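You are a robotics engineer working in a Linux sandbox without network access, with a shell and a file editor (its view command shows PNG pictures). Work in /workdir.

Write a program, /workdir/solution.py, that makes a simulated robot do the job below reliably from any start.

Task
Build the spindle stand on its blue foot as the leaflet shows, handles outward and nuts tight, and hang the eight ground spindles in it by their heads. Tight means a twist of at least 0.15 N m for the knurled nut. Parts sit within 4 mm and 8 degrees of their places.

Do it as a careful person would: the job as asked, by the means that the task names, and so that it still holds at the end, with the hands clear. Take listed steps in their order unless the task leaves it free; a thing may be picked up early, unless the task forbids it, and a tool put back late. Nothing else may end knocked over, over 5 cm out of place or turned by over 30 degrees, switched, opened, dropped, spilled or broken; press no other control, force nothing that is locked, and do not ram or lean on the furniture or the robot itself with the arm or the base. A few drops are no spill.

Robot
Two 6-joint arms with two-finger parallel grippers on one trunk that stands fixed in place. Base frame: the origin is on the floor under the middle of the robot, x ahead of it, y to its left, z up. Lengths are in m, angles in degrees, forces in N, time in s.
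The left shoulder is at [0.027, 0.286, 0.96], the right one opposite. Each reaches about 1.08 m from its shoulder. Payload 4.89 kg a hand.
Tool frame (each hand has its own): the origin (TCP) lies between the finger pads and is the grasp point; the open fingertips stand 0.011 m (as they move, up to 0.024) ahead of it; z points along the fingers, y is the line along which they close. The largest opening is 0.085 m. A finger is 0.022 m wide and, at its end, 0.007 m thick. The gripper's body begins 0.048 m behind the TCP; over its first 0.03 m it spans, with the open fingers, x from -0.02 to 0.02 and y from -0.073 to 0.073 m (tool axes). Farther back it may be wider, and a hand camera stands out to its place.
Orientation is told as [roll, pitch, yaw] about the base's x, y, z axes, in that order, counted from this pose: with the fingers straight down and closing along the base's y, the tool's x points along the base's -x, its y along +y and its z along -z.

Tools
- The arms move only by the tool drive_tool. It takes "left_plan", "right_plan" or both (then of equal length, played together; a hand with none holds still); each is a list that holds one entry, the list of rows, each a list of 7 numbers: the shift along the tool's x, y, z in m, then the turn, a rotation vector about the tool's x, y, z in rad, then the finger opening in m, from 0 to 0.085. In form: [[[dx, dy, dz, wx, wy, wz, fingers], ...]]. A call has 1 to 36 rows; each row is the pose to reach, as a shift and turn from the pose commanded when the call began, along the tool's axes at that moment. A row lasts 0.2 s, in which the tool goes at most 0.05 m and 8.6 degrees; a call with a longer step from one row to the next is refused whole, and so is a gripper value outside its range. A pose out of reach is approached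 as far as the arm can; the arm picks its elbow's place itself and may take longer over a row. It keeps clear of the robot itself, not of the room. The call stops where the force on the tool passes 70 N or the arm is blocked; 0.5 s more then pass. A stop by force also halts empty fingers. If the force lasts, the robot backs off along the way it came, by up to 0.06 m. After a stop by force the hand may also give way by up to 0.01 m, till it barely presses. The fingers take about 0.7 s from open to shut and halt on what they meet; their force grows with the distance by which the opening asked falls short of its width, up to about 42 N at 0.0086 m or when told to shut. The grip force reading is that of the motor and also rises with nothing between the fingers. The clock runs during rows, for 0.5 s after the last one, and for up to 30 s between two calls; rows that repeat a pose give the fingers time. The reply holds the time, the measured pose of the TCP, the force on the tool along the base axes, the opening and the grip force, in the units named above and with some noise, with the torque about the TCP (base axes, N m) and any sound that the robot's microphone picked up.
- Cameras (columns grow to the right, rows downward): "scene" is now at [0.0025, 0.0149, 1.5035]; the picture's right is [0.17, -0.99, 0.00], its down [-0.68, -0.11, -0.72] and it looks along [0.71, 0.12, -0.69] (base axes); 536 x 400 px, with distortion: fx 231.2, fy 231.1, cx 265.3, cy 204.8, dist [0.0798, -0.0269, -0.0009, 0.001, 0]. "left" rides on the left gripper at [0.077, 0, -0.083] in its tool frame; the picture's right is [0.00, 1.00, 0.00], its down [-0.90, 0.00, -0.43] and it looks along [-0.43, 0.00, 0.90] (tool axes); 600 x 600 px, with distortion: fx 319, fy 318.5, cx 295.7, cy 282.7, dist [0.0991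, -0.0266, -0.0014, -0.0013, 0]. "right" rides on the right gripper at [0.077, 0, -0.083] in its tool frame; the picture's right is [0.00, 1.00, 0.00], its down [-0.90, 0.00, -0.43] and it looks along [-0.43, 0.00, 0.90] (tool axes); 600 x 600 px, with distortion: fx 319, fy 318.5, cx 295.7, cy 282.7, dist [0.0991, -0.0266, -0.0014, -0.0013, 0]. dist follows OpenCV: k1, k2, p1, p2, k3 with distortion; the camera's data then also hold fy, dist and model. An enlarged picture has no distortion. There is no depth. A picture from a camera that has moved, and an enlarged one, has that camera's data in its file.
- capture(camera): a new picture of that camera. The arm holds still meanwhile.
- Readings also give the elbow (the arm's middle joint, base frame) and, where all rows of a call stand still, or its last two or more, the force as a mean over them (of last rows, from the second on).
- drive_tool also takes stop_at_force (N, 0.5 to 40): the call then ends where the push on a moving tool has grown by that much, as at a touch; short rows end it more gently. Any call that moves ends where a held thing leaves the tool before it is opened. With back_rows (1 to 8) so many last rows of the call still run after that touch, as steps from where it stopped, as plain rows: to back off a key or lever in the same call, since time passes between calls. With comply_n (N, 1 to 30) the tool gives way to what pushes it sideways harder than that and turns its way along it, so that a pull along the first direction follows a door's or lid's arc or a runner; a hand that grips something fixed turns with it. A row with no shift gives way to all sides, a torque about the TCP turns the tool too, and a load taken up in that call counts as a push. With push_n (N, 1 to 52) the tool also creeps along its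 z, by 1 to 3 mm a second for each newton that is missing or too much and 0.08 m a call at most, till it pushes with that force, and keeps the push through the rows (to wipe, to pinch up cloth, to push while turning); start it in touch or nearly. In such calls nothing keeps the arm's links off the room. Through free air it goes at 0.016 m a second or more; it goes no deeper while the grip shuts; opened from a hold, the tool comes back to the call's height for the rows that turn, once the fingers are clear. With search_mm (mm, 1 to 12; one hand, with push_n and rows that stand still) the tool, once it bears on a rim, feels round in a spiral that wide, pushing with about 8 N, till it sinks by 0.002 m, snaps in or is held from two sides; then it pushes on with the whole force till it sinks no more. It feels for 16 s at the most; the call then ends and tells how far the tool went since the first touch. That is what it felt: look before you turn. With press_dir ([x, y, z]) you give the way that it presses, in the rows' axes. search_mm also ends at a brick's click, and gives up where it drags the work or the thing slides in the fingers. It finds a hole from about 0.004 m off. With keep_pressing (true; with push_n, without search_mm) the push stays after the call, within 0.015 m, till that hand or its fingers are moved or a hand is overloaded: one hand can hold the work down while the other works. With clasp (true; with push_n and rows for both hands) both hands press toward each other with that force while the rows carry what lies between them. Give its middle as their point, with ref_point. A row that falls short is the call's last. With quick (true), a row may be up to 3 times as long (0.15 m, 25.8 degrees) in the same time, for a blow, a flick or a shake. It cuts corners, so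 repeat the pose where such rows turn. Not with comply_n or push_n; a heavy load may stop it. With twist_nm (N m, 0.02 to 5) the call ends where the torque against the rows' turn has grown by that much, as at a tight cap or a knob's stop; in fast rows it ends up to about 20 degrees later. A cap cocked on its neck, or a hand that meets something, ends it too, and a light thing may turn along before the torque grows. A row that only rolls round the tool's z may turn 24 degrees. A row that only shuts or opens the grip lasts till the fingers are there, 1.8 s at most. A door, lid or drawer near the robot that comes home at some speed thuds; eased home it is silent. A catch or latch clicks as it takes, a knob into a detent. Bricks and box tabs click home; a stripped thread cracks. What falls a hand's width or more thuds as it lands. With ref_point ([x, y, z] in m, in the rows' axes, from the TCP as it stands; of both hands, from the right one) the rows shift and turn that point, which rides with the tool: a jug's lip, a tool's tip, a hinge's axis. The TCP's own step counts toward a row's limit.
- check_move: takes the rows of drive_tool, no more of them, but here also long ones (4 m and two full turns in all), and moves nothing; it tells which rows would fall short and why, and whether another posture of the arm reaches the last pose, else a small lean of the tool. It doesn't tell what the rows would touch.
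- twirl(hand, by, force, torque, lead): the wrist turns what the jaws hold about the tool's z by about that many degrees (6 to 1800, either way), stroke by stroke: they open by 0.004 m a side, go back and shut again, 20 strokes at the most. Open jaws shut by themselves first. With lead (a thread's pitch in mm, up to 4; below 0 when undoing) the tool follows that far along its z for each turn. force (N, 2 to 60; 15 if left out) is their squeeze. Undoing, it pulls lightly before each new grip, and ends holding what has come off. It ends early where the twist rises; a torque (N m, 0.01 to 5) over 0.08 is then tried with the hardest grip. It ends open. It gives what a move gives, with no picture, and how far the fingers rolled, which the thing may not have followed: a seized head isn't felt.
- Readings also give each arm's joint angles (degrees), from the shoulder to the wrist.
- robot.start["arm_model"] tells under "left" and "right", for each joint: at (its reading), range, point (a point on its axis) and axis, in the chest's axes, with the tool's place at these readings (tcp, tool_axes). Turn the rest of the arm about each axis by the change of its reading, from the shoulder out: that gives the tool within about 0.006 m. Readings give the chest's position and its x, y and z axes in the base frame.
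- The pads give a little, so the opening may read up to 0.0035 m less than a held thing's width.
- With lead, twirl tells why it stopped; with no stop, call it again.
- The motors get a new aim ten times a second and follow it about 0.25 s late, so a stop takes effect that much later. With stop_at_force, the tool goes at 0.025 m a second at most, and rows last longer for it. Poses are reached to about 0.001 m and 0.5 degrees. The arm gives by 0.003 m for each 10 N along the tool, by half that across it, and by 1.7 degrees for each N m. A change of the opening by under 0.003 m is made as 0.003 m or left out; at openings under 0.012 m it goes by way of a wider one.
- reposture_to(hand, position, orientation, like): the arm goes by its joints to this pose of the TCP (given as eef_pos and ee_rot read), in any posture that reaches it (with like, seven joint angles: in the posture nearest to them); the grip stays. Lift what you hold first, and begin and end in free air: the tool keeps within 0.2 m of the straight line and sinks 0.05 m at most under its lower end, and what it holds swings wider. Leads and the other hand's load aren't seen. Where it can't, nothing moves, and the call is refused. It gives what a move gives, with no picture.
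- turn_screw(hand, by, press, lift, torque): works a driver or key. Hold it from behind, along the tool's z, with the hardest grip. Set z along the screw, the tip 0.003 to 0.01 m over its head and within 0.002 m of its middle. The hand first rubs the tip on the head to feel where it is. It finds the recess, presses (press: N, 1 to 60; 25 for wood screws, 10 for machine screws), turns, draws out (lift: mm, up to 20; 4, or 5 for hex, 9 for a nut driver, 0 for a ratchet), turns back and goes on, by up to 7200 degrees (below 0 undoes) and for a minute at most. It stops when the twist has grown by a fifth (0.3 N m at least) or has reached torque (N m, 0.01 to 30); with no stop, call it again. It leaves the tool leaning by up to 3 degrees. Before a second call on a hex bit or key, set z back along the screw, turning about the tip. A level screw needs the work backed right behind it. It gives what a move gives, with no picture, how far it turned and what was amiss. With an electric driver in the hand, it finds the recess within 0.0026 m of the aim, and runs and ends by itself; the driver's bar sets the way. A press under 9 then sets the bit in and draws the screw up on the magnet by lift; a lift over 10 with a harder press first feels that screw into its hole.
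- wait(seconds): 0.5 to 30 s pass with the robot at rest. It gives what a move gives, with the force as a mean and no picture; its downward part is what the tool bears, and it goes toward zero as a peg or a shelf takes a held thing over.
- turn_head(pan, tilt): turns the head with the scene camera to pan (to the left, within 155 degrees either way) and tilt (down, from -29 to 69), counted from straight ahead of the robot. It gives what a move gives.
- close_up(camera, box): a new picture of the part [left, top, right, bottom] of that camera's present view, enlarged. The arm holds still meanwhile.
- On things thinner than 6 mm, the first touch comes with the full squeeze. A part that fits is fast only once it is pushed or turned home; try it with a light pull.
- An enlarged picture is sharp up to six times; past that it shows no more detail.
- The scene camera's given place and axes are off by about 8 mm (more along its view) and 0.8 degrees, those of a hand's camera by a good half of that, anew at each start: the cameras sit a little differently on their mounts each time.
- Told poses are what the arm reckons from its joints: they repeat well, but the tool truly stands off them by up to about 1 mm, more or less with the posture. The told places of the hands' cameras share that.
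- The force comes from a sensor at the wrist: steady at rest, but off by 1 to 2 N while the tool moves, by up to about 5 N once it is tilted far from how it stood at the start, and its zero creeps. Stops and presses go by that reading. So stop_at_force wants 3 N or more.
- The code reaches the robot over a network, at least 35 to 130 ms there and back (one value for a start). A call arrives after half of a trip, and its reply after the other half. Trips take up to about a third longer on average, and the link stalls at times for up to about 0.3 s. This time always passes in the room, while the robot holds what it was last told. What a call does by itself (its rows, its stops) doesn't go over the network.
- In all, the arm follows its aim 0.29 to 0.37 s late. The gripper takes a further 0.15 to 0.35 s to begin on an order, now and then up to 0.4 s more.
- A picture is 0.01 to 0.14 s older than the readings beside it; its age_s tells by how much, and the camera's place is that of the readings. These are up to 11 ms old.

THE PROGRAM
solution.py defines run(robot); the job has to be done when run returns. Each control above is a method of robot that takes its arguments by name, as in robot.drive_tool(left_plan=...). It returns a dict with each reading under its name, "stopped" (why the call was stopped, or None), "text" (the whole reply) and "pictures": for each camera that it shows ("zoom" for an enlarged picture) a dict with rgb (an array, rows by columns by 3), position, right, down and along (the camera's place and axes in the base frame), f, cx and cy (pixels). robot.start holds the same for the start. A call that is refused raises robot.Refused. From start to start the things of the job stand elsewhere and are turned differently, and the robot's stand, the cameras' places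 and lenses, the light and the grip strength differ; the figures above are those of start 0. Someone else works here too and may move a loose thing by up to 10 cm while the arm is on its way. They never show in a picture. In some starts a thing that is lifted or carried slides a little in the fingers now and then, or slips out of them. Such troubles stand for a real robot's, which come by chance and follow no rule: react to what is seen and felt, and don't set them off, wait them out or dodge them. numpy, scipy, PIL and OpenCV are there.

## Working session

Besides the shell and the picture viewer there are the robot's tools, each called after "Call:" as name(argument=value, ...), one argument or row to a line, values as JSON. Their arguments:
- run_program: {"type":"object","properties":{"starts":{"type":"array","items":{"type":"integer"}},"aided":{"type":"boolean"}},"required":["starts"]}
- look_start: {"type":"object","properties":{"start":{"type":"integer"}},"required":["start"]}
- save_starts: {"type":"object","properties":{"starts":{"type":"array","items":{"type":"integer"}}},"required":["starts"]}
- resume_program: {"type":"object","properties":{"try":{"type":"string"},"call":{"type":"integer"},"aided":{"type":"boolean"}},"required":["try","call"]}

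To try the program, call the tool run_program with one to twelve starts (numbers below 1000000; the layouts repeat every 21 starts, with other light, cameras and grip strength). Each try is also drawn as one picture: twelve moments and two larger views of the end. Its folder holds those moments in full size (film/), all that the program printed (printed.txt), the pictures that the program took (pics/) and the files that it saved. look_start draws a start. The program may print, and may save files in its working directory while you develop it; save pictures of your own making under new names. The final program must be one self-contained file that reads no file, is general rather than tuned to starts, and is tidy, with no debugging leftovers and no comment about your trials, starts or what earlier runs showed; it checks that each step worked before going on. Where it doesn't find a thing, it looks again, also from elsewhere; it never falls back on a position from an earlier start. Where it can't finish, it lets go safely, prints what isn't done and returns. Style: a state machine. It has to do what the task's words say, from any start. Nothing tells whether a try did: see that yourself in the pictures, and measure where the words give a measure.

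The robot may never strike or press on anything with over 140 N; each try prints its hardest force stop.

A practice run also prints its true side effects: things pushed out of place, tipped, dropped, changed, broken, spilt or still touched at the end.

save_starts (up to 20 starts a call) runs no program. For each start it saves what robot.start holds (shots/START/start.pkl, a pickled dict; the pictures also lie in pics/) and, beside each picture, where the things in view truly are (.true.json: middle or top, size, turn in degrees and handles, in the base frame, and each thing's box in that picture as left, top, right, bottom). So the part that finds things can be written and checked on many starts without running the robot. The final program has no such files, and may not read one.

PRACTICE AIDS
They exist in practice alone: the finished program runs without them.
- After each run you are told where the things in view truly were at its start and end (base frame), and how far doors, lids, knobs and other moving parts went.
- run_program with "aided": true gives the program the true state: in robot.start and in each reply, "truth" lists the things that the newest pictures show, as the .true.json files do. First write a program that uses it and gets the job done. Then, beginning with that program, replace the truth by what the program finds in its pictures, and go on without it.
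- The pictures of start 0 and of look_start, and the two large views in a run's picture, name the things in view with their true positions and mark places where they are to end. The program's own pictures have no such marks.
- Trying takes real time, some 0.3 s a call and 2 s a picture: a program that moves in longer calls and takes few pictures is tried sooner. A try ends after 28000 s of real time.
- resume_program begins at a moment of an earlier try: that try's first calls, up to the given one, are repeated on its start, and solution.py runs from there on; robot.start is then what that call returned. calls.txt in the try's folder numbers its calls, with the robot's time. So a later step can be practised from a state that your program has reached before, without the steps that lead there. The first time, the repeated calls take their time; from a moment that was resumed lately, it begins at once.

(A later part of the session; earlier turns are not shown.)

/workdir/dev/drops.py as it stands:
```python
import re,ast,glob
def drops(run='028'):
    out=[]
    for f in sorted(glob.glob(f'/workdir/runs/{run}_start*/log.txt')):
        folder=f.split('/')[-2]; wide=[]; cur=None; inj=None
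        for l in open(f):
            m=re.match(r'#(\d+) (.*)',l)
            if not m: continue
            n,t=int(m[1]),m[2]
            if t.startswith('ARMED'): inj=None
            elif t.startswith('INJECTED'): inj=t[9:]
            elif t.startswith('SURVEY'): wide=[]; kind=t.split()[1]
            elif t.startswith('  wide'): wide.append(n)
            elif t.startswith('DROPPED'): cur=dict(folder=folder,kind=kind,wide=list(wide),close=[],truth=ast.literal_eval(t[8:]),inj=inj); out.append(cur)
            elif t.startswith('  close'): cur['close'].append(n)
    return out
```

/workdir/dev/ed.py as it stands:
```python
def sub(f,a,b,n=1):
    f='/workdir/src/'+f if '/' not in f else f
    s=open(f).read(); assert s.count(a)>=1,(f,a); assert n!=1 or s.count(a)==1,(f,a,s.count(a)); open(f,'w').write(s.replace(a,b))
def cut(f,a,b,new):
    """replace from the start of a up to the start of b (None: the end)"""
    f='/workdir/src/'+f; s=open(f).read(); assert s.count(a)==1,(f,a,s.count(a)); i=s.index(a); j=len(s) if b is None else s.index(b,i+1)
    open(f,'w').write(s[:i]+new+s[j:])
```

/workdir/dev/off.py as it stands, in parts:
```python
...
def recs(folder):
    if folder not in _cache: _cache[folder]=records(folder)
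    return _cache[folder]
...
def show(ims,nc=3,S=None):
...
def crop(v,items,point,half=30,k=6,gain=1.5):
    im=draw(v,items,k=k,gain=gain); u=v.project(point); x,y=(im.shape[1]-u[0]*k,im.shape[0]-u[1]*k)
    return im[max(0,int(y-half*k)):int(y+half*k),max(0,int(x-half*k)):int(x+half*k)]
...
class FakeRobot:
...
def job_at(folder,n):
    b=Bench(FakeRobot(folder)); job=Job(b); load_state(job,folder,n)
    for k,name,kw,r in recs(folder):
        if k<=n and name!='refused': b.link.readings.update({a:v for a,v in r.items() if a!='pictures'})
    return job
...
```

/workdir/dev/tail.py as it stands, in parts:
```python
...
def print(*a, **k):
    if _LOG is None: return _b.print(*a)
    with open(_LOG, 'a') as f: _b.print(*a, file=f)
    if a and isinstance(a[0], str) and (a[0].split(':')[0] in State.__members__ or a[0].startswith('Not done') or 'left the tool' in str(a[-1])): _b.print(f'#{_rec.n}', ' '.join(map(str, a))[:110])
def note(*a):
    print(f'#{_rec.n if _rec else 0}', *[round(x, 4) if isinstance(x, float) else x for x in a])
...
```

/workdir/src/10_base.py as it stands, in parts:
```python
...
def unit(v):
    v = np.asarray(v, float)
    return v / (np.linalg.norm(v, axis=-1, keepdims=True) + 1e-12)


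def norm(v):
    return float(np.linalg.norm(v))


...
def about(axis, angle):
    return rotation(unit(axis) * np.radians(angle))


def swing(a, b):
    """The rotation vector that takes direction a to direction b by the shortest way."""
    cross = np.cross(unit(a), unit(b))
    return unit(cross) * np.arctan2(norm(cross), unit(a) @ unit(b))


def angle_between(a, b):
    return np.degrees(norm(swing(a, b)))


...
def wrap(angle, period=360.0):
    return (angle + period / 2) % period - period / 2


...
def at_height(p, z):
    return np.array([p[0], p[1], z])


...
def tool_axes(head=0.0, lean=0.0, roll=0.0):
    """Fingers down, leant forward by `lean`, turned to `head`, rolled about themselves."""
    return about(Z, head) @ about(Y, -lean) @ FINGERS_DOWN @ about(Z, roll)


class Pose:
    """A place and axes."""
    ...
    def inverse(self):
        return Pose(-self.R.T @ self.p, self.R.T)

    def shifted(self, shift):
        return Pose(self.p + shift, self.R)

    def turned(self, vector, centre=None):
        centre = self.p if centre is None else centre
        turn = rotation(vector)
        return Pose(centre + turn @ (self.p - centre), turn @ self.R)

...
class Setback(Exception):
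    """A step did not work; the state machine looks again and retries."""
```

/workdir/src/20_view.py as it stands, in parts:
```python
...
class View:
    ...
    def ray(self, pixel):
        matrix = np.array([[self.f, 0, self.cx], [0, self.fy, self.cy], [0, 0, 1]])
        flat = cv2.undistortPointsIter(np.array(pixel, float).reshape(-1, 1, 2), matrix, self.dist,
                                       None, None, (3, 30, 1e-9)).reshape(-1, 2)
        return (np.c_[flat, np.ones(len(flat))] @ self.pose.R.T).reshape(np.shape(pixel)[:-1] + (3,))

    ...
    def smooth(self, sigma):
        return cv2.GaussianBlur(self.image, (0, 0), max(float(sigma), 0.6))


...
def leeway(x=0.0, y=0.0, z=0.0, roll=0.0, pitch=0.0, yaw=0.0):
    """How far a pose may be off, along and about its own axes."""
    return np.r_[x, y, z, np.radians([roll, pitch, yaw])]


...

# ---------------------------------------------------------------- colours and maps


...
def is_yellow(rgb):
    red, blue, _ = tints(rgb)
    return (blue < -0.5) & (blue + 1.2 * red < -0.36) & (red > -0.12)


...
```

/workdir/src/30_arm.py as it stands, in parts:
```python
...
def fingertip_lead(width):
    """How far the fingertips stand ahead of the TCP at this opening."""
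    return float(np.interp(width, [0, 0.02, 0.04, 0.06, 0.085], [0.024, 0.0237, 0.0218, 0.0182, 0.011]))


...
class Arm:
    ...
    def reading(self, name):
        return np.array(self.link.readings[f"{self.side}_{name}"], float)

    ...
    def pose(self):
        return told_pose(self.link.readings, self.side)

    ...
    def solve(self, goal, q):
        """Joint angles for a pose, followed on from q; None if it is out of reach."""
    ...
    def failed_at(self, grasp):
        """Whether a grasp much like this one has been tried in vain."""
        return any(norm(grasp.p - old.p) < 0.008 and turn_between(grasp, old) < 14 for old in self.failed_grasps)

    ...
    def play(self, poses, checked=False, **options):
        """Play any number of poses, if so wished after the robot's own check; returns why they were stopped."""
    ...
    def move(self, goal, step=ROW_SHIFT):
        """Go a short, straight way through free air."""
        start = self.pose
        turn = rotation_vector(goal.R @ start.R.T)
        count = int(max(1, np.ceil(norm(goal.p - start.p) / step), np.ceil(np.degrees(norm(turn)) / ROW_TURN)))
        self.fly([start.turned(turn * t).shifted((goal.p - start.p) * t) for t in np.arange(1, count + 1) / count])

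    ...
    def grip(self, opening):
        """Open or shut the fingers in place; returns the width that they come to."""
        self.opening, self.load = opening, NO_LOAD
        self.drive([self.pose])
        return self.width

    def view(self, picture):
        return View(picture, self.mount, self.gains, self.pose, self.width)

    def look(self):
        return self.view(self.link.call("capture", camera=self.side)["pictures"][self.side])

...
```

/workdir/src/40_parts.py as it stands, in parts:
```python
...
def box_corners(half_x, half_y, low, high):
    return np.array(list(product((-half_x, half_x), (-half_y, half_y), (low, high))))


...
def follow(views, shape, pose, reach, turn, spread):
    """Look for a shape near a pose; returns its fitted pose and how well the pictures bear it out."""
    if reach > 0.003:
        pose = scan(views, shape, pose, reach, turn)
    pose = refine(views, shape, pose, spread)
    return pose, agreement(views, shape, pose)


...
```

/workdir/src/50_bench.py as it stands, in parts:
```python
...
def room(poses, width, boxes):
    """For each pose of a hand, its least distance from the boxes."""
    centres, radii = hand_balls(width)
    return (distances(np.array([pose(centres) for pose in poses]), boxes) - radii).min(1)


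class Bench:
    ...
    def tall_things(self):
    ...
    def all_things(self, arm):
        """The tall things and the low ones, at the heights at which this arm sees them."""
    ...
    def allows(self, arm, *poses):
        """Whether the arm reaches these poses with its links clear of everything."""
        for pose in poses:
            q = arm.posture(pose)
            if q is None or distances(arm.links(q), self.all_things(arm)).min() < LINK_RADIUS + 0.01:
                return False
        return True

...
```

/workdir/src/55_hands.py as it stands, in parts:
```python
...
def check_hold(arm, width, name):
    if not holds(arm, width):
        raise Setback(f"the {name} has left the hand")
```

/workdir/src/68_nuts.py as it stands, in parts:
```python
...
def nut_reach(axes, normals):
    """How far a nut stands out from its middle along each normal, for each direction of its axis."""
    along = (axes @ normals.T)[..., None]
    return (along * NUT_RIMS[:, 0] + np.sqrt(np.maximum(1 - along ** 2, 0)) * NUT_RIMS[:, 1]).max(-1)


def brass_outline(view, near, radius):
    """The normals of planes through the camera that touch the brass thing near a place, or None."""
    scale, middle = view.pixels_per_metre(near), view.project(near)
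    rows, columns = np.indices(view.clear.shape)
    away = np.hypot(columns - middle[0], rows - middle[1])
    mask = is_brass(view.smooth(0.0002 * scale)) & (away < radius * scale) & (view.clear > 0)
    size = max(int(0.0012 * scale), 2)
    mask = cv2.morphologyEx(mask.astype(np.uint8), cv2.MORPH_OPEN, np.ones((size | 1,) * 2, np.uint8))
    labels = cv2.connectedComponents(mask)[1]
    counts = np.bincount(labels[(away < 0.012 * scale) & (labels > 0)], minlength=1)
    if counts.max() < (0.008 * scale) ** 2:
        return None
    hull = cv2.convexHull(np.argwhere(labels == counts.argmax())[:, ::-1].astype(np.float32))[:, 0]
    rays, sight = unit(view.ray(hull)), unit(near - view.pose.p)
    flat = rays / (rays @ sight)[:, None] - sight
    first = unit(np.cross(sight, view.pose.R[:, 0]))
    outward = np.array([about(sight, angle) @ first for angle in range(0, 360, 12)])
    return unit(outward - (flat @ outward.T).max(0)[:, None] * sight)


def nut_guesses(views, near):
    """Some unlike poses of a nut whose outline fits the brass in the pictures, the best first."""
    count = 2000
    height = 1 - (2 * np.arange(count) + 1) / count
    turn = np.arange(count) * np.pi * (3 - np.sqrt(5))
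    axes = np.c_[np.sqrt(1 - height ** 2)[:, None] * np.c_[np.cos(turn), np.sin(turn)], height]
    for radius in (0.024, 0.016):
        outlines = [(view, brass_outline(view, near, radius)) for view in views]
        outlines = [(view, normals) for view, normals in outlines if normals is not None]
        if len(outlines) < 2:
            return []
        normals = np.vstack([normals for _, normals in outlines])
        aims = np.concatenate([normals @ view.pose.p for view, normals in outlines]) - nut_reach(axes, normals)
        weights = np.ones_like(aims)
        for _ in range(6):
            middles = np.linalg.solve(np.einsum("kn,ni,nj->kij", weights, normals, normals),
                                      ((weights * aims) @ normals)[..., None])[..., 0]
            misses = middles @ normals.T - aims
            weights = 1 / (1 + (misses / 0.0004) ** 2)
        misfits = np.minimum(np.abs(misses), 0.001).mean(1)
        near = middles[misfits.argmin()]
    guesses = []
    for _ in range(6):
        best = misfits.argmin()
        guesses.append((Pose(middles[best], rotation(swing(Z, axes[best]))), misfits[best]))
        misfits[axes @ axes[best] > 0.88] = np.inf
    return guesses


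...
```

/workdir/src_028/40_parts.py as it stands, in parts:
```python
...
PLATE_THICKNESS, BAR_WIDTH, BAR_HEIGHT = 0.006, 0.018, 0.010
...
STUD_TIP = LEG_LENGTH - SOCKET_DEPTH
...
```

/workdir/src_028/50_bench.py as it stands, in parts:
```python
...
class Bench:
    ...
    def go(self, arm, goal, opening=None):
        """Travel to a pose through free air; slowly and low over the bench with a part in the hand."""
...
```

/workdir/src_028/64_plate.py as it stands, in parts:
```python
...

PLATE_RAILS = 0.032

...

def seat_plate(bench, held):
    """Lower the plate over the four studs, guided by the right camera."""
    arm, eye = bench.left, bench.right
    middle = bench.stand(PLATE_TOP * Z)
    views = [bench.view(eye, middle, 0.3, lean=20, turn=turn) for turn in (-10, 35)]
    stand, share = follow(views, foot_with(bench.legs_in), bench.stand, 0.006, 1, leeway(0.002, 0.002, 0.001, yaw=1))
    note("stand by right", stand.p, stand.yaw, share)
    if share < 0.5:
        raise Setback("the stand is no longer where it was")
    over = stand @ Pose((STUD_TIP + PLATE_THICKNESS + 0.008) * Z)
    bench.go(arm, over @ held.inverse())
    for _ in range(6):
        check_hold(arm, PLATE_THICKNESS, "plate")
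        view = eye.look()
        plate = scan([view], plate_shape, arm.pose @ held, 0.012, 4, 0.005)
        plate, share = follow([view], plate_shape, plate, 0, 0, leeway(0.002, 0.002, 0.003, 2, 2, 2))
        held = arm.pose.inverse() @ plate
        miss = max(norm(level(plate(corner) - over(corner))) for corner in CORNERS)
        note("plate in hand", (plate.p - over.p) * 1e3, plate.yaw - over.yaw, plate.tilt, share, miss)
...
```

```bash
cd /workdir && grep -h -E "pinched|tipped|lifted|plate in hand" runs/025_start4[2-9]/log.txt | head -40; cat src/60_foot.py | sed -n 40,97p; sed -n 318,347p src/20_view.py
```

```text
#207 pinched 0.024 0.0265 [0.3 0.3 5.9] [ 0.04 -0.71 -0.03]
#208 tipped 0.0064 [ 0.9 -0.4  2.2] [-0.04 -0.4   0.04]
#209 lifted 0.0061 [ 0.4 -0.8 -3.3] [0.02 0.08 0.05]
#218 plate in hand [-2.2967  1.9616  0.2824] 0.1225 0.3629 0.8182 0.0032
#220 plate in hand [-0.202  -0.8155  0.6097] 0.1032 0.2932 0.642 0.001
#179 pinched 0.0229 0.0265 [0.6 0.9 5.8] [-0.14 -0.48 -0.07]
#180 tipped 0.0064 [3.5 1.7 2.9] [ 0.   -0.19 -0.03]
#181 lifted 0.0059 [ 2.8  0.9 -1.7] [-0.1   0.4  -0.03]
#190 plate in hand [-0.2429 -6.012  -0.4726] -1.7499 0.5074 0.5852 0.0081
#192 plate in hand [-0.5929  0.0587  0.057 ] 0.0056 0.1454 0.517 0.0006
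#208 pinched 0.023 0.0265 [-2.1 -0.8  6.6] [ 0.04 -1.19  0.08]
#209 tipped 0.0064 [ 0.1 -1.   3.5] [ 0.14 -0.8   0.14]
#210 lifted 0.0061 [-1.  -2.4 -2.8] [ 0.18 -0.14  0.28]
#219 plate in hand [-2.0316  1.0763 -0.6334] -0.2208 0.2365 0.8466 0.0027
#221 plate in hand [-0.4731 -0.059   0.7881] 0.2968 0.2623 0.8523 0.001
#226 plate in hand [0.5313 0.2409 0.5409] 0.2927 0.1844 0.8636 0.0011
#229 plate in hand [-0.3346 -0.0108  0.5462] 0.2908 0.1494 0.8239 0.0009
#214 pinched 0.0242 0.0265 [-0.3 -0.4  4.3] [ 0.06 -0.31  0.1 ]
#215 tipped 0.0062 [1.2 0.3 2.9] [-0.08 -0.11  0.04]
#216 lifted 0.0059 [ 0.4  1.  -0.5] [-0.12  0.4  -0.01]
#225 plate in hand [-2.9108  2.2625 -0.4752] -0.3313 0.4132 0.9091 0.0043
#228 plate in hand [ 0.1396  0.1838 -0.1479] 0.1494 0.0488 0.9318 0.0005
#183 pinched 0.0231 0.0265 [-3.   0.   2.7] [ 0.02 -1.33 -0.04]
#184 tipped 0.0064 [-1.5  1.  -2.7] [-0.02 -1.29 -0.14]
#185 lifted 0.0059 [-1.9  0.7 -8.1] [ 0.03 -0.75 -0.12]
#194 plate in hand [-2.5716  2.0371 -1.4805] -0.3192 0.0788 0.9091 0.0039
#196 plate in hand [-0.1889 -0.1147  0.2265] 0.181 0.2143 0.9205 0.0006
#185 pinched 0.023 0.0265 [-2.2 -1.3  3.6] [ 0.09 -0.65  0.11]
#186 tipped 0.0064 [ 0.6 -1.7  0.1] [ 0.01 -0.55  0.18]
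#187 lifted 0.0 [-1.3 -1.6 -0.5] [ 0.03 -0.13  0.19]
#235 pinched 0.0205 0.0265 [-2.9 -1.6  7.4] [ 0.07 -0.53  0.15]
#236 tipped 0.0061 [-1.5 -1.5 -2.4] [0.02 0.04 0.17]
#237 lifted 0.0061 [-1.1 -1.5 -3.2] [ 0.02 -0.02  0.14]
#246 plate in hand [ 1.5372  2.1955 -1.4284] 1.766 0.8021 0.9034 0.0058
#251 plate in hand [ 0.459  -0.0554 -0.0749] 0.0939 0.333 0.8693 0.0006
#216 pinched 0.0232 0.0265 [-0.7  1.1  6.2] [-0.1  -0.85 -0.12]
#217 tipped 0.0065 [2.  1.9 1.7] [-0.11 -0.44 -0.23]
#218 lifted 0.0059 [ 0.7  1.8 -3.4] [-0.15  0.13 -0.22]
#227 plate in hand [-0.2486  1.9511  0.8175] 0.7267 0.3184 0.8864 0.003
#229 plate in hand [0.0768 0.2212 0.1593] 0.1972 0.2332 0.8182 0.0006
    raise Setback("there is no place for the foot within reach")


def slide_foot(bench, pivot, goal):
    """Take the foot by a socket and walk it to the goal, turning it on the way at `pivot`.

    The fingers cannot twist it against its friction outright, so it is kept gliding to and fro
    along the line from the socket to its middle, which takes no twist.
    """
    arm, foot = bench.left, bench.stand
    turn = wrap(goal.yaw - foot.yaw, 180)
    if abs(turn) < 20:
        pivot = (foot.p + goal.p) / 2
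    stations = [(foot.p, 0.0), (pivot, 0.0), (pivot, turn), (goal.p, turn)]
    way = []
    for (p, a), (q, b) in zip(stations, stations[1:]):
        steps = int(np.ceil(max(norm(q - p) / 0.007, abs(b - a) / 4, 1)))
        way += [Pose(p + (q - p) * t, about(Z, foot.yaw + a + (b - a) * t)) for t in np.arange(1, steps + 1) / steps]

    def merit(hold):
        poses = [pose @ hold for pose in [foot] + way[::-max(len(way) // 5, 1)]]
        postures = [arm.posture(pose) for pose in poses + [poses[0].shifted(0.08 * Z)]]
        if any(q is None for q in postures) or np.ptp([q[5] for q in postures]) > np.pi:
            return -np.inf
        gap = room([pose.shifted(0.03 * Z) for pose in poses], 0.05, bench.tall_things()).min()
        return min(gap, 0.03) - 0.004 * abs(postures[0][5]) - 0.02 * norm(poses[0].p - arm.base)

    holds = [Pose(corner + 0.007 * Z, tool_axes(head)) for corner in CORNERS for head in (0, 90, 180, 270)]
    hold = max(holds, key=merit)
    if merit(hold) == -np.inf:
        raise Setback("the foot is out of reach")
    bench.go(arm, (foot @ hold).shifted(0.035 * Z), 0.05)
    socket = foot @ Pose(level(hold.p))
    seen, share = follow([arm.look()], socket_shape, socket, 0.006, 0, leeway(0.003, 0.003))
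    if share < 0.5:
        raise Setback("the foot is no longer where it was")
    take(arm, (foot @ hold).shifted(seen.p - socket.p), 0.035, 0.024)
    held = foot.inverse() @ arm.pose
    strokes = [pose @ Pose(0.011 * (-1) ** k * unit(level(held.p))) for k, pose in enumerate(way)] + way[-1:]
    stopped = arm.play([pose @ held for pose in strokes for _ in range(2)])
    note("slid", arm.width, arm.reading("wrist_torque"))
    bench.stand = arm.pose @ held.inverse()
    arm.grip(0.038)
    arm.shift(0.06 * Z)
    if stopped:
        raise Setback("the foot stuck")


def measure_foot(bench):
    """Look at the bare foot again; keeps its pose with x to the robot's right."""
    for view in bench.views(bench.left, bench.stand.p, 0.27):
        foot = bench.foot_in(view, bench.stand.p, 0.3)
        if foot is not None:
            foot = refine([view], foot_with([]), Pose(at_height(foot.p, bench.top + FOOT_HEIGHT), about(Z, foot.yaw)),
                          leeway(0.003, 0.003, yaw=2))
            bench.stand = Pose(foot.p, about(Z, wrap(foot.yaw + 90, 180) - 90))
            return
    raise Setback("the foot was lost from view")
        ahead = (self.points - view.pose.p) @ view.pose.R[:, 2] > 0.03
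        return sample(image, pixels), view.shows(pixels) & ahead

    def votes(self, views, test):
        """From 1 where the pictures show the colour to -1 where they do not; 0 where none shows."""
        total = shown = 0.0
        for view in views:
            colours, seen = self.colours(view)
            total, shown = total + seen * (2.0 * test(colours) - 1), shown + seen
        return (total / np.maximum(shown, 1)).astype(np.float32)

    def stencil(self, boxes, yaw, margin=0.0):
        """A mask of boxes (x, y, half length, half width), turned by yaw, on this plan's grid."""
        radius = max(np.hypot(abs(x) + a + margin, abs(y) + b + margin) for x, y, a, b in boxes)
        local = Plan(np.zeros(3), radius, self.cell).points @ about(Z, yaw)
        return np.any([(np.abs(local[..., 0] - x) <= a + margin) & (np.abs(local[..., 1] - y) <= b + margin)
                       for x, y, a, b in boxes], axis=0).astype(np.float32)

    def match(self, votes, boxes, yaws, rim):
        """The pose at which the boxes hold the colour and a rim round them does not, and its score."""
        best = (-np.inf, None)
        for yaw in yaws:
            outer, inner = self.stencil(boxes, yaw, rim), self.stencil(boxes, yaw)
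            inner = np.pad(inner, (len(outer) - len(inner)) // 2)
            kernel = 0.6 * inner / inner.sum() - 0.4 * (outer - inner) / (outer - inner).sum()
            score = cv2.filter2D(votes, -1, kernel, borderType=cv2.BORDER_CONSTANT)
            cell = np.unravel_index(score.argmax(), score.shape)
            if score[cell] > best[0]:
                best = (float(score[cell]), Pose(self.points[cell], about(Z, yaw)))
        return best[1], best[0]
```

```bash
cd /workdir && cat dev/v1.py; python3 - <<'E'
exec(open('dev/drops.py').read())
D=drops()
for i in (5,39,44,46,50,34,35,6,7,8,9,10,24,45,47,48,49,51,57,58):
    d=D[i]; t=d['truth']; print(i,d['folder'],d['kind'],t['centre'],t['yaw'],t['tilt'],d['wide'],d['close'])
print(D[5]['truth'])
E
python3 dev/v1.py 0 5 39 44 46 50 34
```

```text
exec(open('dev/off.py').read()); exec(open('dev/drops.py').read())
D=drops(); ims=[]
for i in map(int,sys.argv[2:]):
    d=D[i]; v=seen(d['folder'],d['close'][int(sys.argv[1])]); c=np.array(d['truth']['centre'])
    im=crop(v,[],c,half=175 if d['kind']=='plate' else 135,k=2,gain=1.25).copy(); cv2.putText(im,str(i),(4,24),0,0.9,(255,255,255),2); ims.append(im)
show(ims,4,450)
5 028_start1 plate [0.782, 0.275, 0.771] -83.0 9 [290, 293, 296] [299, 302, 305]
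39 028_start3 plate [0.797, 0.327, 0.776] -82.0 2 [235, 238, 241] [244, 247, 250]
44 028_start5 plate [0.834, 0.382, 0.776] -90.0 1 [257, 260, 263] [266, 269, 272]
46 028_start6 plate [0.844, 0.313, 0.792] -22.0 49 [207, 210, 213] [216, 219, 222]
50 028_start7 plate [0.915, 0.339, 0.751] -62.0 177 [376, 379, 382] [385, 388, 391]
34 028_start2 plate [0.898, 0.621, 0.775] -76.0 0 [225, 228, 231] [234, 237, 240]
35 028_start2 plate [0.915, 0.628, 0.775] -74.0 0 [266, 269, 272] [275, 278, 281]
6 028_start1 handle [0.715, 0.382, 0.76] -83.0 13 [344, 347, 350] [353, 356, 359]
7 028_start1 handle [0.699, 0.135, 0.762] -114.0 13 [382, 385, 388] [391, 394, 397]
8 028_start10 handle [0.626, 0.383, 0.762] -176.0 7 [233, 236, 239] [242, 245, 248]
9 028_start10 handle [0.667, 0.354, 0.754] -82.0 0 [233, 236, 239] [251, 254, 257]
10 028_start10 handle [0.594, 0.318, 0.756] 32.0 170 [282, 285, 288] [291, 294, 297]
24 028_start11 handle [0.786, 0.573, 0.756] -142.0 11 [273, 276, 279] [282, 285, 288]
45 028_start5 handle [0.648, 0.522, 0.75] -5.0 14 [315, 318, 321] [324, 327, 330]
47 028_start6 handle [0.64, 0.433, 0.758] 31.0 9 [274, 277, 280] [283, 286, 289]
48 028_start6 handle [0.627, 0.367, 0.752] 6.0 7 [274, 277, 280] [292, 295, 298]
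49 028_start6 handle [0.696, 0.16, 0.748] -56.0 0 [321, 324, 327] [330, 333, 336]
51 028_start7 handle [0.74, 0.478, 0.758] 19.0 10 [461, 464, 467] [470, 473, 476]
57 028_start9 handle [0.731, 0.23, 0.884] -11.0 0 [244, 247, 250] [253, 256, 259]
58 028_start9 handle [0.715, 0.268, 0.756] -90.0 28 [279, 282, 285] [288, 291, 294]
{'name': 'hole plate', 'centre': [0.782, 0.275, 0.771], 'size': [0.216, 0.128, 0.006], 'yaw': -83.0, 'tilt': 9, 'foot_top_z': [0.75, 0.792]}
```

View /workdir/pics/m.png

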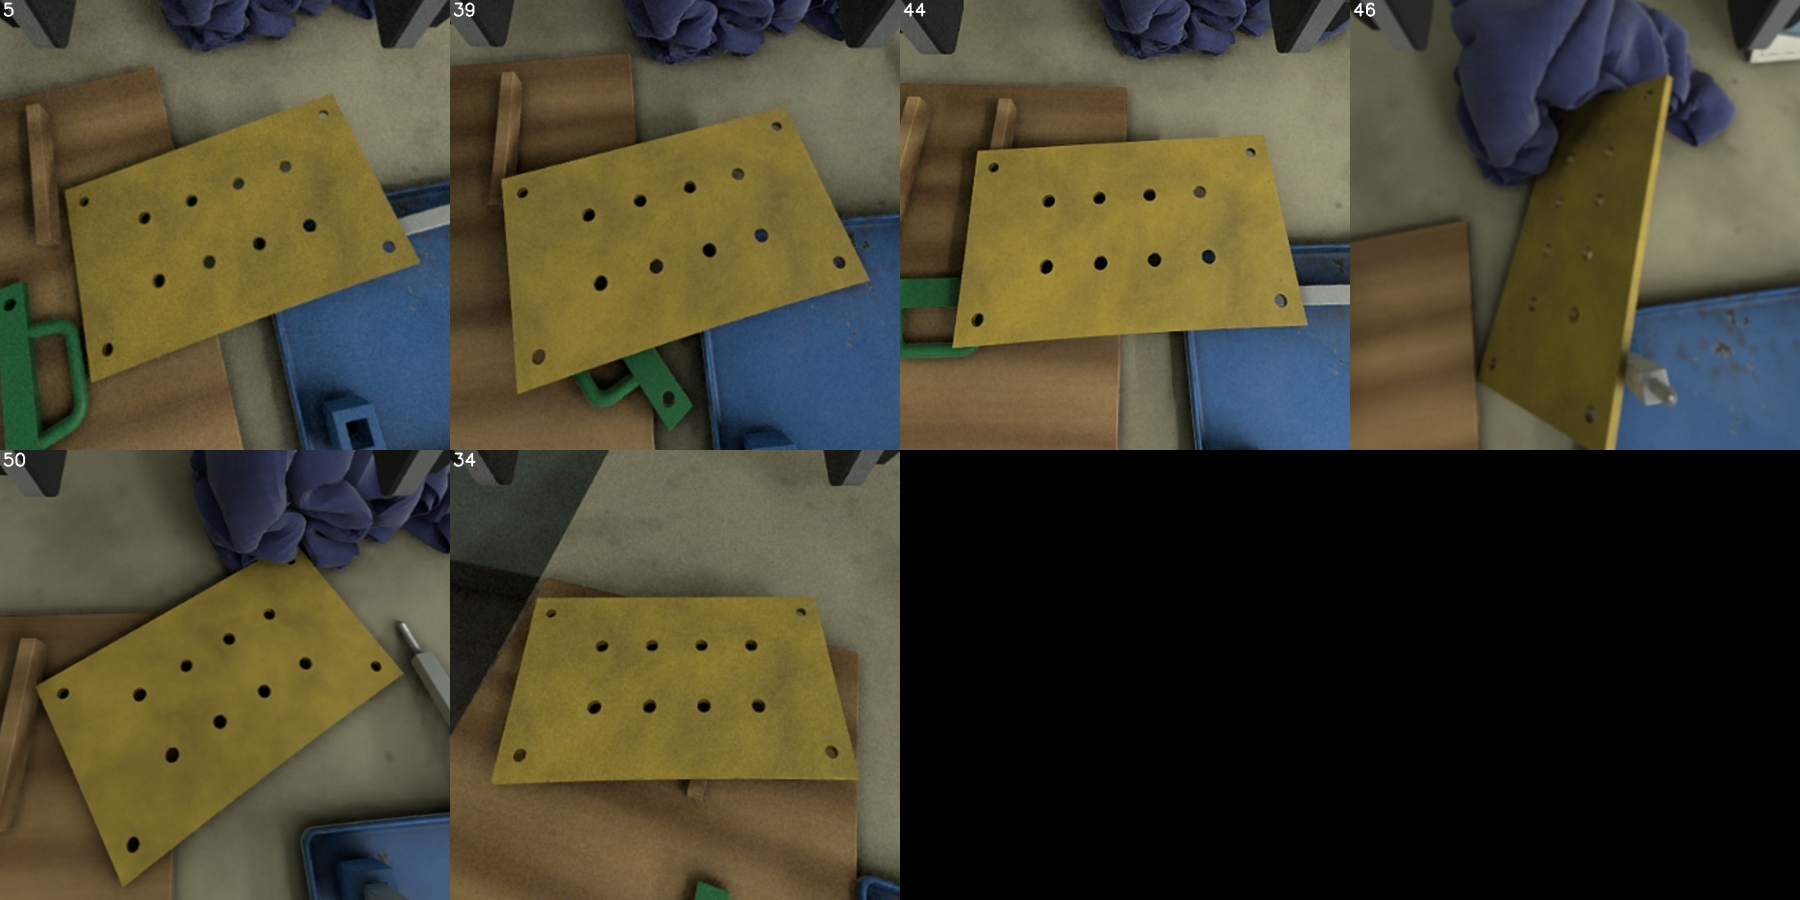

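```bash
cd /workdir && cat dev/ed.py && python3 - <<'E'
exec(open('dev/ed.py').read())
sub('src/20_view.py','''# ---------------------------------------------------------------- colours and maps
''','''# ---------------------------------------------------------------- fitting outlines


def all_directions(count):
    """Directions spread evenly over the sphere, from straight up to straight down."""
    height = 1 - (2 * np.arange(count) + 1) / count
    turn = np.arange(count) * np.pi * (3 - np.sqrt(5))
    return np.c_[np.sqrt(1 - height ** 2)[:, None] * np.c_[np.cos(turn), np.sin(turn)], height]


def touching_planes(view, patch):
    """The planes through the camera that touch a patch of its picture all round, each as a normal and an offset."""
    rays = unit(view.ray(cv2.convexHull(np.argwhere(patch)[:, ::-1].astype(np.float32))[:, 0]))
    sight = unit(rays.mean(0))
    flat = rays / (rays @ sight)[:, None] - sight
    first = unit(np.cross(sight, view.pose.R[:, 0]))
    outward = np.array([about(sight, angle) @ first for angle in range(0, 360, 12)])
    normals = unit(outward - (flat @ outward.T).max(0)[:, None] * sight)
    return np.c_[normals, normals @ view.pose.p]


def fit_between(planes, reaches, tolerance):
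    """For each attitude of a body, given as its reach along each plane's normal: its best place and the misfit."""
    normals, aims = planes[:, :3], planes[:, 3] - reaches
    weights = np.ones_like(aims)
    for _ in range(6):
        middles = np.linalg.solve(np.einsum("kn,ni,nj->kij", weights, normals, normals, optimize=True),
                                  ((weights * aims) @ normals)[..., None])[..., 0]
        misses = middles @ normals.T - aims
        weights = 1 / (1 + (misses / tolerance) ** 2)
    return middles, np.minimum(np.abs(misses), 2.5 * tolerance).mean(1)


def fit_flat_part(planes, corners):
    """The pose, z not downward, at which a body with these corners fits between planes; and the misfit."""
    ups = Rotation.from_rotvec([swing(Z, up) for up in all_directions(400)[:200]]).as_matrix()
    trials = (ups[:, None] @ np.array([about(Z, yaw) for yaw in range(0, 360, 8)])).reshape(-1, 3, 3)
    chance = np.random.default_rng(0)
    for spread in (5, 3, 2, 1, 0.5, 0.3):
        reaches = np.max([trials @ corner @ planes[:, :3].T for corner in corners], axis=0)
        middles, misfits = fit_between(planes, reaches, 0.0006 * max(spread, 1.5))
        best = Pose(middles[misfits.argmin()], trials[misfits.argmin()])
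        nudges = Rotation.from_rotvec(np.radians(spread) * chance.normal(size=(60, 3))).as_matrix()
        trials = (nudges[:, None] @ trials[np.argsort(misfits)[:8]]).reshape(-1, 3, 3)
    return best, misfits.min()


# ---------------------------------------------------------------- colours and maps
''')
cut('src/68_nuts.py','''    if counts.max() < (0.008 * scale) ** 2:''','''    guesses = []
    for _ in range(6):''','''    return touching_planes(view, labels == counts.argmax()) if counts.max() > (0.008 * scale) ** 2 else None


def nut_guesses(views, near):
    """Some unlike poses of a nut whose outline fits the brass in the pictures, the best first."""
    axes = all_directions(2000)
    for radius in (0.024, 0.016):
        outlines = [planes for planes in (brass_outline(view, near, radius) for view in views) if planes is not None]
        if len(outlines) < 2:
            return []
        planes = np.vstack(outlines)
        middles, misfits = fit_between(planes, nut_reach(axes, planes[:, :3]), 0.0004)
        near = middles[misfits.argmin()]
''')
sub('src/68_nuts.py','"""The normals of planes through the camera that touch the brass thing near a place, or None."""','"""The planes through the camera that touch the brass thing near a place, or None."""')
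E
sed -n 36,75p src/68_nuts.py
```

```text
def sub(f,a,b,n=1):
    f='/workdir/src/'+f if '/' not in f else f
    s=open(f).read(); assert s.count(a)>=1,(f,a); assert n!=1 or s.count(a)==1,(f,a,s.count(a)); open(f,'w').write(s.replace(a,b))
def cut(f,a,b,new):
    """replace from the start of a up to the start of b (None: the end)"""
    f='/workdir/src/'+f; s=open(f).read(); assert s.count(a)==1,(f,a,s.count(a)); i=s.index(a); j=len(s) if b is None else s.index(b,i+1)
    open(f,'w').write(s[:i]+new+s[j:])


def brass_outline(view, near, radius):
    """The normals of planes through the camera that touch the brass thing near a place, or None."""
    scale, middle = view.pixels_per_metre(near), view.project(near)
    rows, columns = np.indices(view.clear.shape)
    away = np.hypot(columns - middle[0], rows - middle[1])
    mask = is_brass(view.smooth(0.0002 * scale)) & (away < radius * scale) & (view.clear > 0)
    size = max(int(0.0012 * scale), 2)
    mask = cv2.morphologyEx(mask.astype(np.uint8), cv2.MORPH_OPEN, np.ones((size | 1,) * 2, np.uint8))
    labels = cv2.connectedComponents(mask)[1]
    counts = np.bincount(labels[(away < 0.012 * scale) & (labels > 0)], minlength=1)
    if counts.max() < (0.008 * scale) ** 2:
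        return None
    hull = cv2.convexHull(np.argwhere(labels == counts.argmax())[:, ::-1].astype(np.float32))[:, 0]
    rays, sight = unit(view.ray(hull)), unit(near - view.pose.p)
    flat = rays / (rays @ sight)[:, None] - sight
    first = unit(np.cross(sight, view.pose.R[:, 0]))
    outward = np.array([about(sight, angle) @ first for angle in range(0, 360, 12)])
    return unit(outward - (flat @ outward.T).max(0)[:, None] * sight)


def nut_guesses(views, near):
    """Some unlike poses of a nut whose outline fits the brass in the pictures, the best first."""
    count = 2000
    height = 1 - (2 * np.arange(count) + 1) / count
    turn = np.arange(count) * np.pi * (3 - np.sqrt(5))
    axes = np.c_[np.sqrt(1 - height ** 2)[:, None] * np.c_[np.cos(turn), np.sin(turn)], height]
    for radius in (0.024, 0.016):
        outlines = [(view, brass_outline(view, near, radius)) for view in views]
        outlines = [(view, normals) for view, normals in outlines if normals is not None]
        if len(outlines) < 2:
            return []
        normals = np.vstack([normals for _, normals in outlines])
        aims = np.concatenate([normals @ view.pose.p for view, normals in outlines]) - nut_reach(axes, normals)
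        weights = np.ones_like(aims)
        for _ in range(6):
            middles = np.linalg.solve(np.einsum("kn,ni,nj->kij", weights, normals, normals),
                                      ((weights * aims) @ normals)[..., None])[..., 0]
            misses = middles @ normals.T - aimsTraceback (most recent call last):
  File "<stdin>", line 52, in <module>
  File "<string>", line 6, in cut
FileNotFoundError: [Errno 2] No such file or directory: '/workdir/src/src/68_nuts.py'
```

```bash
cd /workdir && python3 - <<'E'
exec(open('dev/ed.py').read())
cut('68_nuts.py','''    if counts.max() < (0.008 * scale) ** 2:''','''    guesses = []
    for _ in range(6):''','''    return touching_planes(view, labels == counts.argmax()) if counts.max() > (0.008 * scale) ** 2 else None


def nut_guesses(views, near):
    """Some unlike poses of a nut whose outline fits the brass in the pictures, the best first."""
    axes = all_directions(2000)
    for radius in (0.024, 0.016):
        outlines = [planes for planes in (brass_outline(view, near, radius) for view in views) if planes is not None]
        if len(outlines) < 2:
            return []
        planes = np.vstack(outlines)
        middles, misfits = fit_between(planes, nut_reach(axes, planes[:, :3]), 0.0004)
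        near = middles[misfits.argmin()]
''')
sub('68_nuts.py','"""The normals of planes through the camera that touch the brass thing near a place, or None."""','"""The planes through the camera that touch the brass thing near a place, or None."""')
cut('64_plate.py','PLATE_RAILS = 0.032','def seat_plate(bench, held):','''PLATE_CORNERS = box_corners(0.108, 0.064, -PLATE_THICKNESS, 0.0)
PINCH_PLAY, TIPPING = 0.007, 0.052


def yellow_patch(view):
    """The plate's part of a picture, or None."""
    yellow = (is_yellow(view.smooth(1)) & (view.clear > 0)).astype(np.uint8)
    yellow = cv2.morphologyEx(yellow, cv2.MORPH_OPEN, np.ones((5, 5)))
    labels = cv2.connectedComponents(cv2.dilate(yellow, np.ones((25, 25))))[1] * yellow
    counts = np.bincount(labels[labels > 0], minlength=1)
    return labels == counts.argmax() if counts.max() > 2000 else None


def fit_plate(views):
    """The plate's pose, however it lies, and how well the pictures bear it out."""
    outlines = [touching_planes(view, patch) for view, patch in zip(views, map(yellow_patch, views)) if patch is not None]
    if len(outlines) < 2:
        return None, 0.0
    rough, misfit = fit_flat_part(np.vstack(outlines), PLATE_CORNERS)
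    plate, share = follow(views, plate_shape, rough, 0, 0, leeway(0.002, 0.002, 0.002, 1.5, 1, 1))
    note("plate", rough.p, rough.tilt, misfit, "->", plate.p, plate.yaw, plate.tilt, share)
    return plate, share


def find_plate(bench):
    """Look for the plate, first where it is laid out, and measure it from several sides."""
    arm = bench.left
    for place in ([-0.33, 0.12, 0], [-0.05, 0.05, 0], [-0.3, -0.1, 0]):
        for wide in bench.views(arm, bench.stand(place), 0.4):
            patch, views = yellow_patch(wide), [wide]
            if patch is None:
                continue
            near = wide.at_height(np.argwhere(patch).mean(0)[::-1], bench.top + 0.04)
            for view in bench.views(arm, near, 0.3, FROM_THE_FRONT[::-1]):
                views.append(view)
                plate, share = fit_plate(views) if len(views) > 2 else (None, 0.0)
                if share > 0.5:
                    return plate
    raise Setback("the plate was not found")


def pinch(slant, bite, roll, play=0.0):
    """The hand's pose astride an edge, in a frame on the edge's lower side with y into the plate; and its opening."""
    forward, upward = about(X, -slant) @ Y, about(X, -slant) @ Z
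    opening = (PLATE_THICKNESS - bite * forward[2]) / forward[1] + play
    place = (bite - fingertip_lead(opening)) * forward + (opening / 2 - min(play, 0.0015)) * upward
    return Pose(place, tool_axes(90, 90 - slant, roll)), opening


def over_studs(bench, stand, held):
    """The pose of the plate over the studs, turned so that the left hand can hold it there; or None."""
    overs = [stand @ Pose((STUD_TIP + PLATE_THICKNESS + 0.008) * Z, about(Z, turn)) for turn in (0, 180)]
    for over in sorted(overs, key=lambda over: norm((over @ held.inverse()).p - bench.left.base)):
        hands = [(over @ held.inverse()).shifted(-down * Z) for down in (0.0, 0.04)]
        if bench.allows(bench.left, *hands) and room(hands, 0.03, bench.tall_things()).min() > 0.003:
            return over
    return None


def plate_pinch(bench, plate):
    """The plainest pinch for which there is room: its edge in the plate's frame, and its slant, bite and roll."""
    arm, choices = bench.left, []
    edges = [Pose(about(Z, turn) @ [aside, -half, -PLATE_THICKNESS], about(Z, turn))
             for turn, half in ((0, 0.064), (90, 0.108), (180, 0.064), (270, 0.108))
             for aside in (0.0, 0.03, -0.03, 0.05, -0.05, 0.068, -0.068) if abs(aside) + half < 0.14]
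    for edge, slant, bite, roll in product(edges, range(0, 56, 5), (0.018, 0.013), (90, -90)):
        hold, opening = pinch(slant, bite, roll, PINCH_PLAY)
        grasp = plate @ edge @ hold
        wanted = np.interp((plate @ edge).p[2] - bench.top, [0.04, 0.1], [45, 0])
        cost = abs(90 - angle_between(grasp.R[:, 2], -Z) - wanted) / 25 + 25 * norm(edge.p) - 150 * bite + 0.2 * (roll < 0)
        if grasp.R[2, 2] < 0.05 and not arm.failed_at(grasp):
            choices.append((cost, grasp, opening, edge, (slant, bite, roll)))
    things = bench.all_things(arm)
    for cost, grasp, opening, edge, (slant, bite, roll) in sorted(choices, key=lambda choice: choice[0]):
        way_in = [grasp.shifted(-back * grasp.R[:, 2]) for back in (0.0, 0.02, 0.05)]
        tipped, held = tipping(plate, edge, slant, bite, roll)
        if (room([*way_in, tipped[-1]], opening, things).min() > 0.001 and bench.allows(arm, grasp, way_in[-1], tipped[-1])
                and over_studs(bench, bench.stand, held) is not None):
            note("pinch", edge.p, slant, bite, roll, grasp.R[:, 2])
            return edge, (slant, bite, roll)
    raise Setback("there is no way to take hold of the plate")


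def tipping(plate, edge, slant, bite, roll):
    """The hand's way as the pinched edge rises and the plate tips into the fingers; and the plate's pose in the hand."""
    across = -2 * (edge.p @ edge.R[:, 1]) - 0.009
    turns = [about(X, -np.degrees(TIPPING / across) * slant / 45 * t) for t in np.arange(1, 11) / 10]
    way = [plate @ edge @ Pose(across * (Y - turn @ Y), turn) @ pinch(slant * (1 - t), bite, roll)[0]
           for turn, t in zip(turns, np.arange(1, 11) / 10)]
    return way, (edge @ pinch(0, bite, roll)[0]).inverse()


def fetch_plate(bench):
    """Pinch an edge of the plate from a slant and tip it up into the fingers; returns its pose in the hand."""
    arm, plate = bench.left, find_plate(bench)
    if bench.rails is None and plate.tilt < 2 and abs(plate.p[2] - PLATE_THICKNESS - RAIL_HEIGHT - bench.top) < 0.003:
        bench.rails = Pose(plate.p, about(Z, wrap(plate.yaw + 90, 180) - 90))
    edge, how = plate_pinch(bench, plate)
    hold, opening = pinch(*how, PINCH_PLAY)
    before, near = (hold @ Pose([0, 0, -back]) for back in (0.047, 0.017))
    bench.go(arm, plate @ edge @ before, opening)
    seen, share = follow([arm.look()], plate_shape, plate, 0, 0, leeway(0.001, 0.001, 0.001, yaw=0.5))
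    note("plate close", (seen.p - plate.p) * 1e3, share)
    if share < 0.4:
        raise Setback("the plate is no longer where it was")
    met = arm.play([seen @ edge @ near.shifted(-0.003 * Z), seen @ edge @ hold], stop_at_force=7)
    if met or arm.grip(0) < PLATE_THICKNESS - 0.002:
        note("met", (arm.pose.p - (seen @ edge @ hold).p) * 1e3, arm.width, arm.force)
        arm.failed_grasps.append(seen @ edge @ hold)
        arm.opening = opening
        arm.move(seen @ edge @ before, step=0.01)
        raise Setback("the fingers could not take hold")
    way, held = tipping(seen, edge, *how)
    arm.play(way)
    note("tipped", arm.width, arm.force, arm.reading("wrist_torque"))
    arm.last_grasp = arm.pose
    arm.load = held(np.array(list(product(np.linspace(-0.105, 0.105, 7), (-0.06, 0.0, 0.06), (-0.003,)))))
    raised = way[-1].turned(swing((way[-1] @ held).R[:, 2], Z) * (seen.tilt < 25)).shifted(0.02 * Z)
    arm.move(raised if bench.allows(arm, raised) else way[-1].shifted(0.03 * Z), step=0.004)
    note("lifted", arm.width, arm.force, arm.reading("wrist_torque"))
    check_hold(arm, PLATE_THICKNESS, "plate")
    return held


''')
sub('64_plate.py','''    over = stand @ Pose((STUD_TIP + PLATE_THICKNESS + 0.008) * Z)
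    bench.go(arm, over @ held.inverse())''','''    over = over_studs(bench, stand, held)
    if over is None:
        raise Setback("the hand cannot bring the plate over the studs")
    bench.go(arm, over @ held.inverse())''')
E
cat > dev/p1.py <<'E'
exec(open('dev/off.py').read()); exec(open('dev/drops.py').read())
D=drops(); ims=[]
for i in (5,39,44,46,50,34,35):
    d=D[i]; f=d['folder']; views=[seen(f,d['wide'][0])]+[seen(f,n) for n in d['close'][::-1]]
    print(i,d['truth'])
    for k in (3,4):
        t=time.time(); plate,share=fit_plate(views[:k]); print('  t',round(time.time()-t,1), (plate(-0.003*Z)-d['truth']['centre'])*1e3)
    ims.append(crop(views[2],[(plate_shape,plate)],plate.p,half=175,k=2,gain=1.25))
    job=job_at(f,d['close'][0]); b=job.bench; b.plate_on=False
    tr=[t for t in FakeRobot(f).start['truth'] if 'plate' in t['name']]
    if not tr:
        tr=[t for k,name,kw,r in recs(f) for t in (r.get('truth') or []) if 'plate' in t['name']]
    b.rails=Pose(tr[0]['centre'],about(Z,wrap(tr[0]['yaw']+90,180)-90))
    t=time.time()
    try: plate_pinch(b,plate)
    except Setback as e: print('  ',e)
    print('  plan t',round(time.time()-t,1))
show(ims,4,400)
E
python3 dev/p1.py
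```

```text
5 {'name': 'hole plate', 'centre': [0.782, 0.275, 0.771], 'size': [0.216, 0.128, 0.006], 'yaw': -83.0, 'tilt': 9, 'foot_top_z': [0.75, 0.792]}
#0 plate [0.7852 0.2769 0.7718] 8.0454 0.0007 -> [0.7837 0.2752 0.7738] -83.2298 8.9541 0.714
  t 0.2 [ 1.685  -0.2325 -0.1356]
#0 plate [0.7851 0.2768 0.7714] 8.2961 0.0007 -> [0.7837 0.2752 0.7738] -83.2745 9.0109 0.7159
  t 0.3 [ 1.7346 -0.2659 -0.1913]
#0 pinch [ 0.03  -0.064 -0.006] 45 0.018 90 [ 0.7019 -0.03   -0.7116]
  plan t 0.2
39 {'name': 'hole plate', 'centre': [0.797, 0.327, 0.776], 'size': [0.216, 0.128, 0.006], 'yaw': -82.0, 'tilt': 2, 'foot_top_z': [0.771, 0.782]}
#0 plate [0.7988 0.3289 0.7753] 2.9862 0.0008 -> [0.7967 0.328  0.7782] 98.4586 2.0722 0.7822
  t 0.2 [-0.4049  0.9798 -0.833 ]
#0 plate [0.7984 0.3288 0.7751] 2.5285 0.0008 -> [0.7967 0.3279 0.7781] 98.4431 1.9971 0.8054
  t 0.2 [-0.4402  0.8737 -0.8867]
#0 pinch [ 0.     0.064 -0.006] 45 0.018 90 [ 0.6744  0.1045 -0.731 ]
  plan t 0.1
44 {'name': 'hole plate', 'centre': [0.834, 0.382, 0.776], 'size': [0.216, 0.128, 0.006], 'yaw': -90.0, 'tilt': 1, 'foot_top_z': [0.772, 0.781]}
#0 plate [0.8331 0.383  0.7762] 0.8089 0.0007 -> [0.8311 0.3813 0.7786] 89.9322 0.8172 0.8239
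  t 0.2 [-2.9382 -0.7366 -0.4038]
#0 plate [0.8327 0.3827 0.7758] 0.2389 0.0007 -> [0.8312 0.3813 0.7784] 89.9123 0.809 0.8224
  t 0.2 [-2.7675 -0.7616 -0.5681]
#0 pinch [ 0.     0.064 -0.006] 45 0.018 90 [ 0.7037 -0.0105 -0.7104]
  plan t 0.1
46 {'name': 'hole plate', 'centre': [0.844, 0.313, 0.792], 'size': [0.216, 0.128, 0.006], 'yaw': -22.0, 'tilt': 49, 'foot_top_z': [0.74, 0.844]}
#0 plate [0.8454 0.3122 0.7875] 49.6842 0.001 -> [0.8439 0.3134 0.7894] 157.4739 49.1042 0.3352
  t 0.2 [-0.9827 -1.7324 -4.5796]
#0 plate [0.8454 0.3133 0.788 ] 48.5827 0.0011 -> [0.8433 0.3147 0.7927] -21.8379 49.1148 0.6828
  t 0.3 [-1.4869 -0.3988 -1.2785]
#0 pinch [ 0.    -0.064 -0.006] 0 0.018 90 [ 0.2526  0.604  -0.7559]
  plan t 0.8
50 {'name': 'hole plate', 'centre': [0.915, 0.339, 0.751], 'size': [0.216, 0.128, 0.006], 'yaw': -62.0, 'tilt': 177, 'foot_top_z': [0.743, 0.76]}
#0 plate [0.9131 0.34   0.7529] 2.9338 0.0009 -> [0.9123 0.3394 0.7533] -62.0634 2.6785 0.8068
  t 0.2 [-2.7213  0.5791 -0.7428]
#0 plate [0.9131 0.34   0.7524] 2.8796 0.0009 -> [0.9123 0.3394 0.7532] -62.0684 2.6775 0.8011
  t 0.2 [-2.7266  0.5237 -0.7597]
   there is no way to take hold of the plate
  plan t 2.4
34 {'name': 'hole plate', 'centre': [0.898, 0.621, 0.775], 'size': [0.216, 0.128, 0.006], 'yaw': -76.0, 'tilt': 0, 'foot_top_z': [0.772, 0.778]}
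#0 plate [0.8991 0.6205 0.7748] 0.9897 0.0006 -> [0.8984 0.6194 0.7765] -76.3413 0.2383 0.8466
  t 0.2 [ 0.3586 -1.5491 -1.4956]
#0 plate [0.8988 0.6203 0.7752] 1.0079 0.0006 -> [0.8982 0.6194 0.7767] 103.6242 0.2142 0.8366
  t 0.2 [ 0.1519 -1.6307 -1.2995]
#0 pinch [ 0.     0.064 -0.006] 45 0.018 90 [ 0.6853  0.1684 -0.7085]
  plan t 0.1
35 {'name': 'hole plate', 'centre': [0.915, 0.628, 0.775], 'size': [0.216, 0.128, 0.006], 'yaw': -74.0, 'tilt': 0, 'foot_top_z': [0.772, 0.778]}
#0 plate [0.9158 0.6275 0.7747] 1.0392 0.0006 -> [0.9149 0.6265 0.7767] 105.9299 0.2499 0.822
  t 0.2 [-0.0875 -1.4708 -1.285 ]
#0 plate [0.9156 0.6272 0.7749] 1.0555 0.0006 -> [0.9149 0.6266 0.7767] 105.9124 0.2358 0.8153
  t 0.2 [-0.0735 -1.4293 -1.276 ]
#0 pinch [ 0.     0.064 -0.006] 45 0.018 90 [ 0.6777  0.1956 -0.7089]
  plan t 0.1
```

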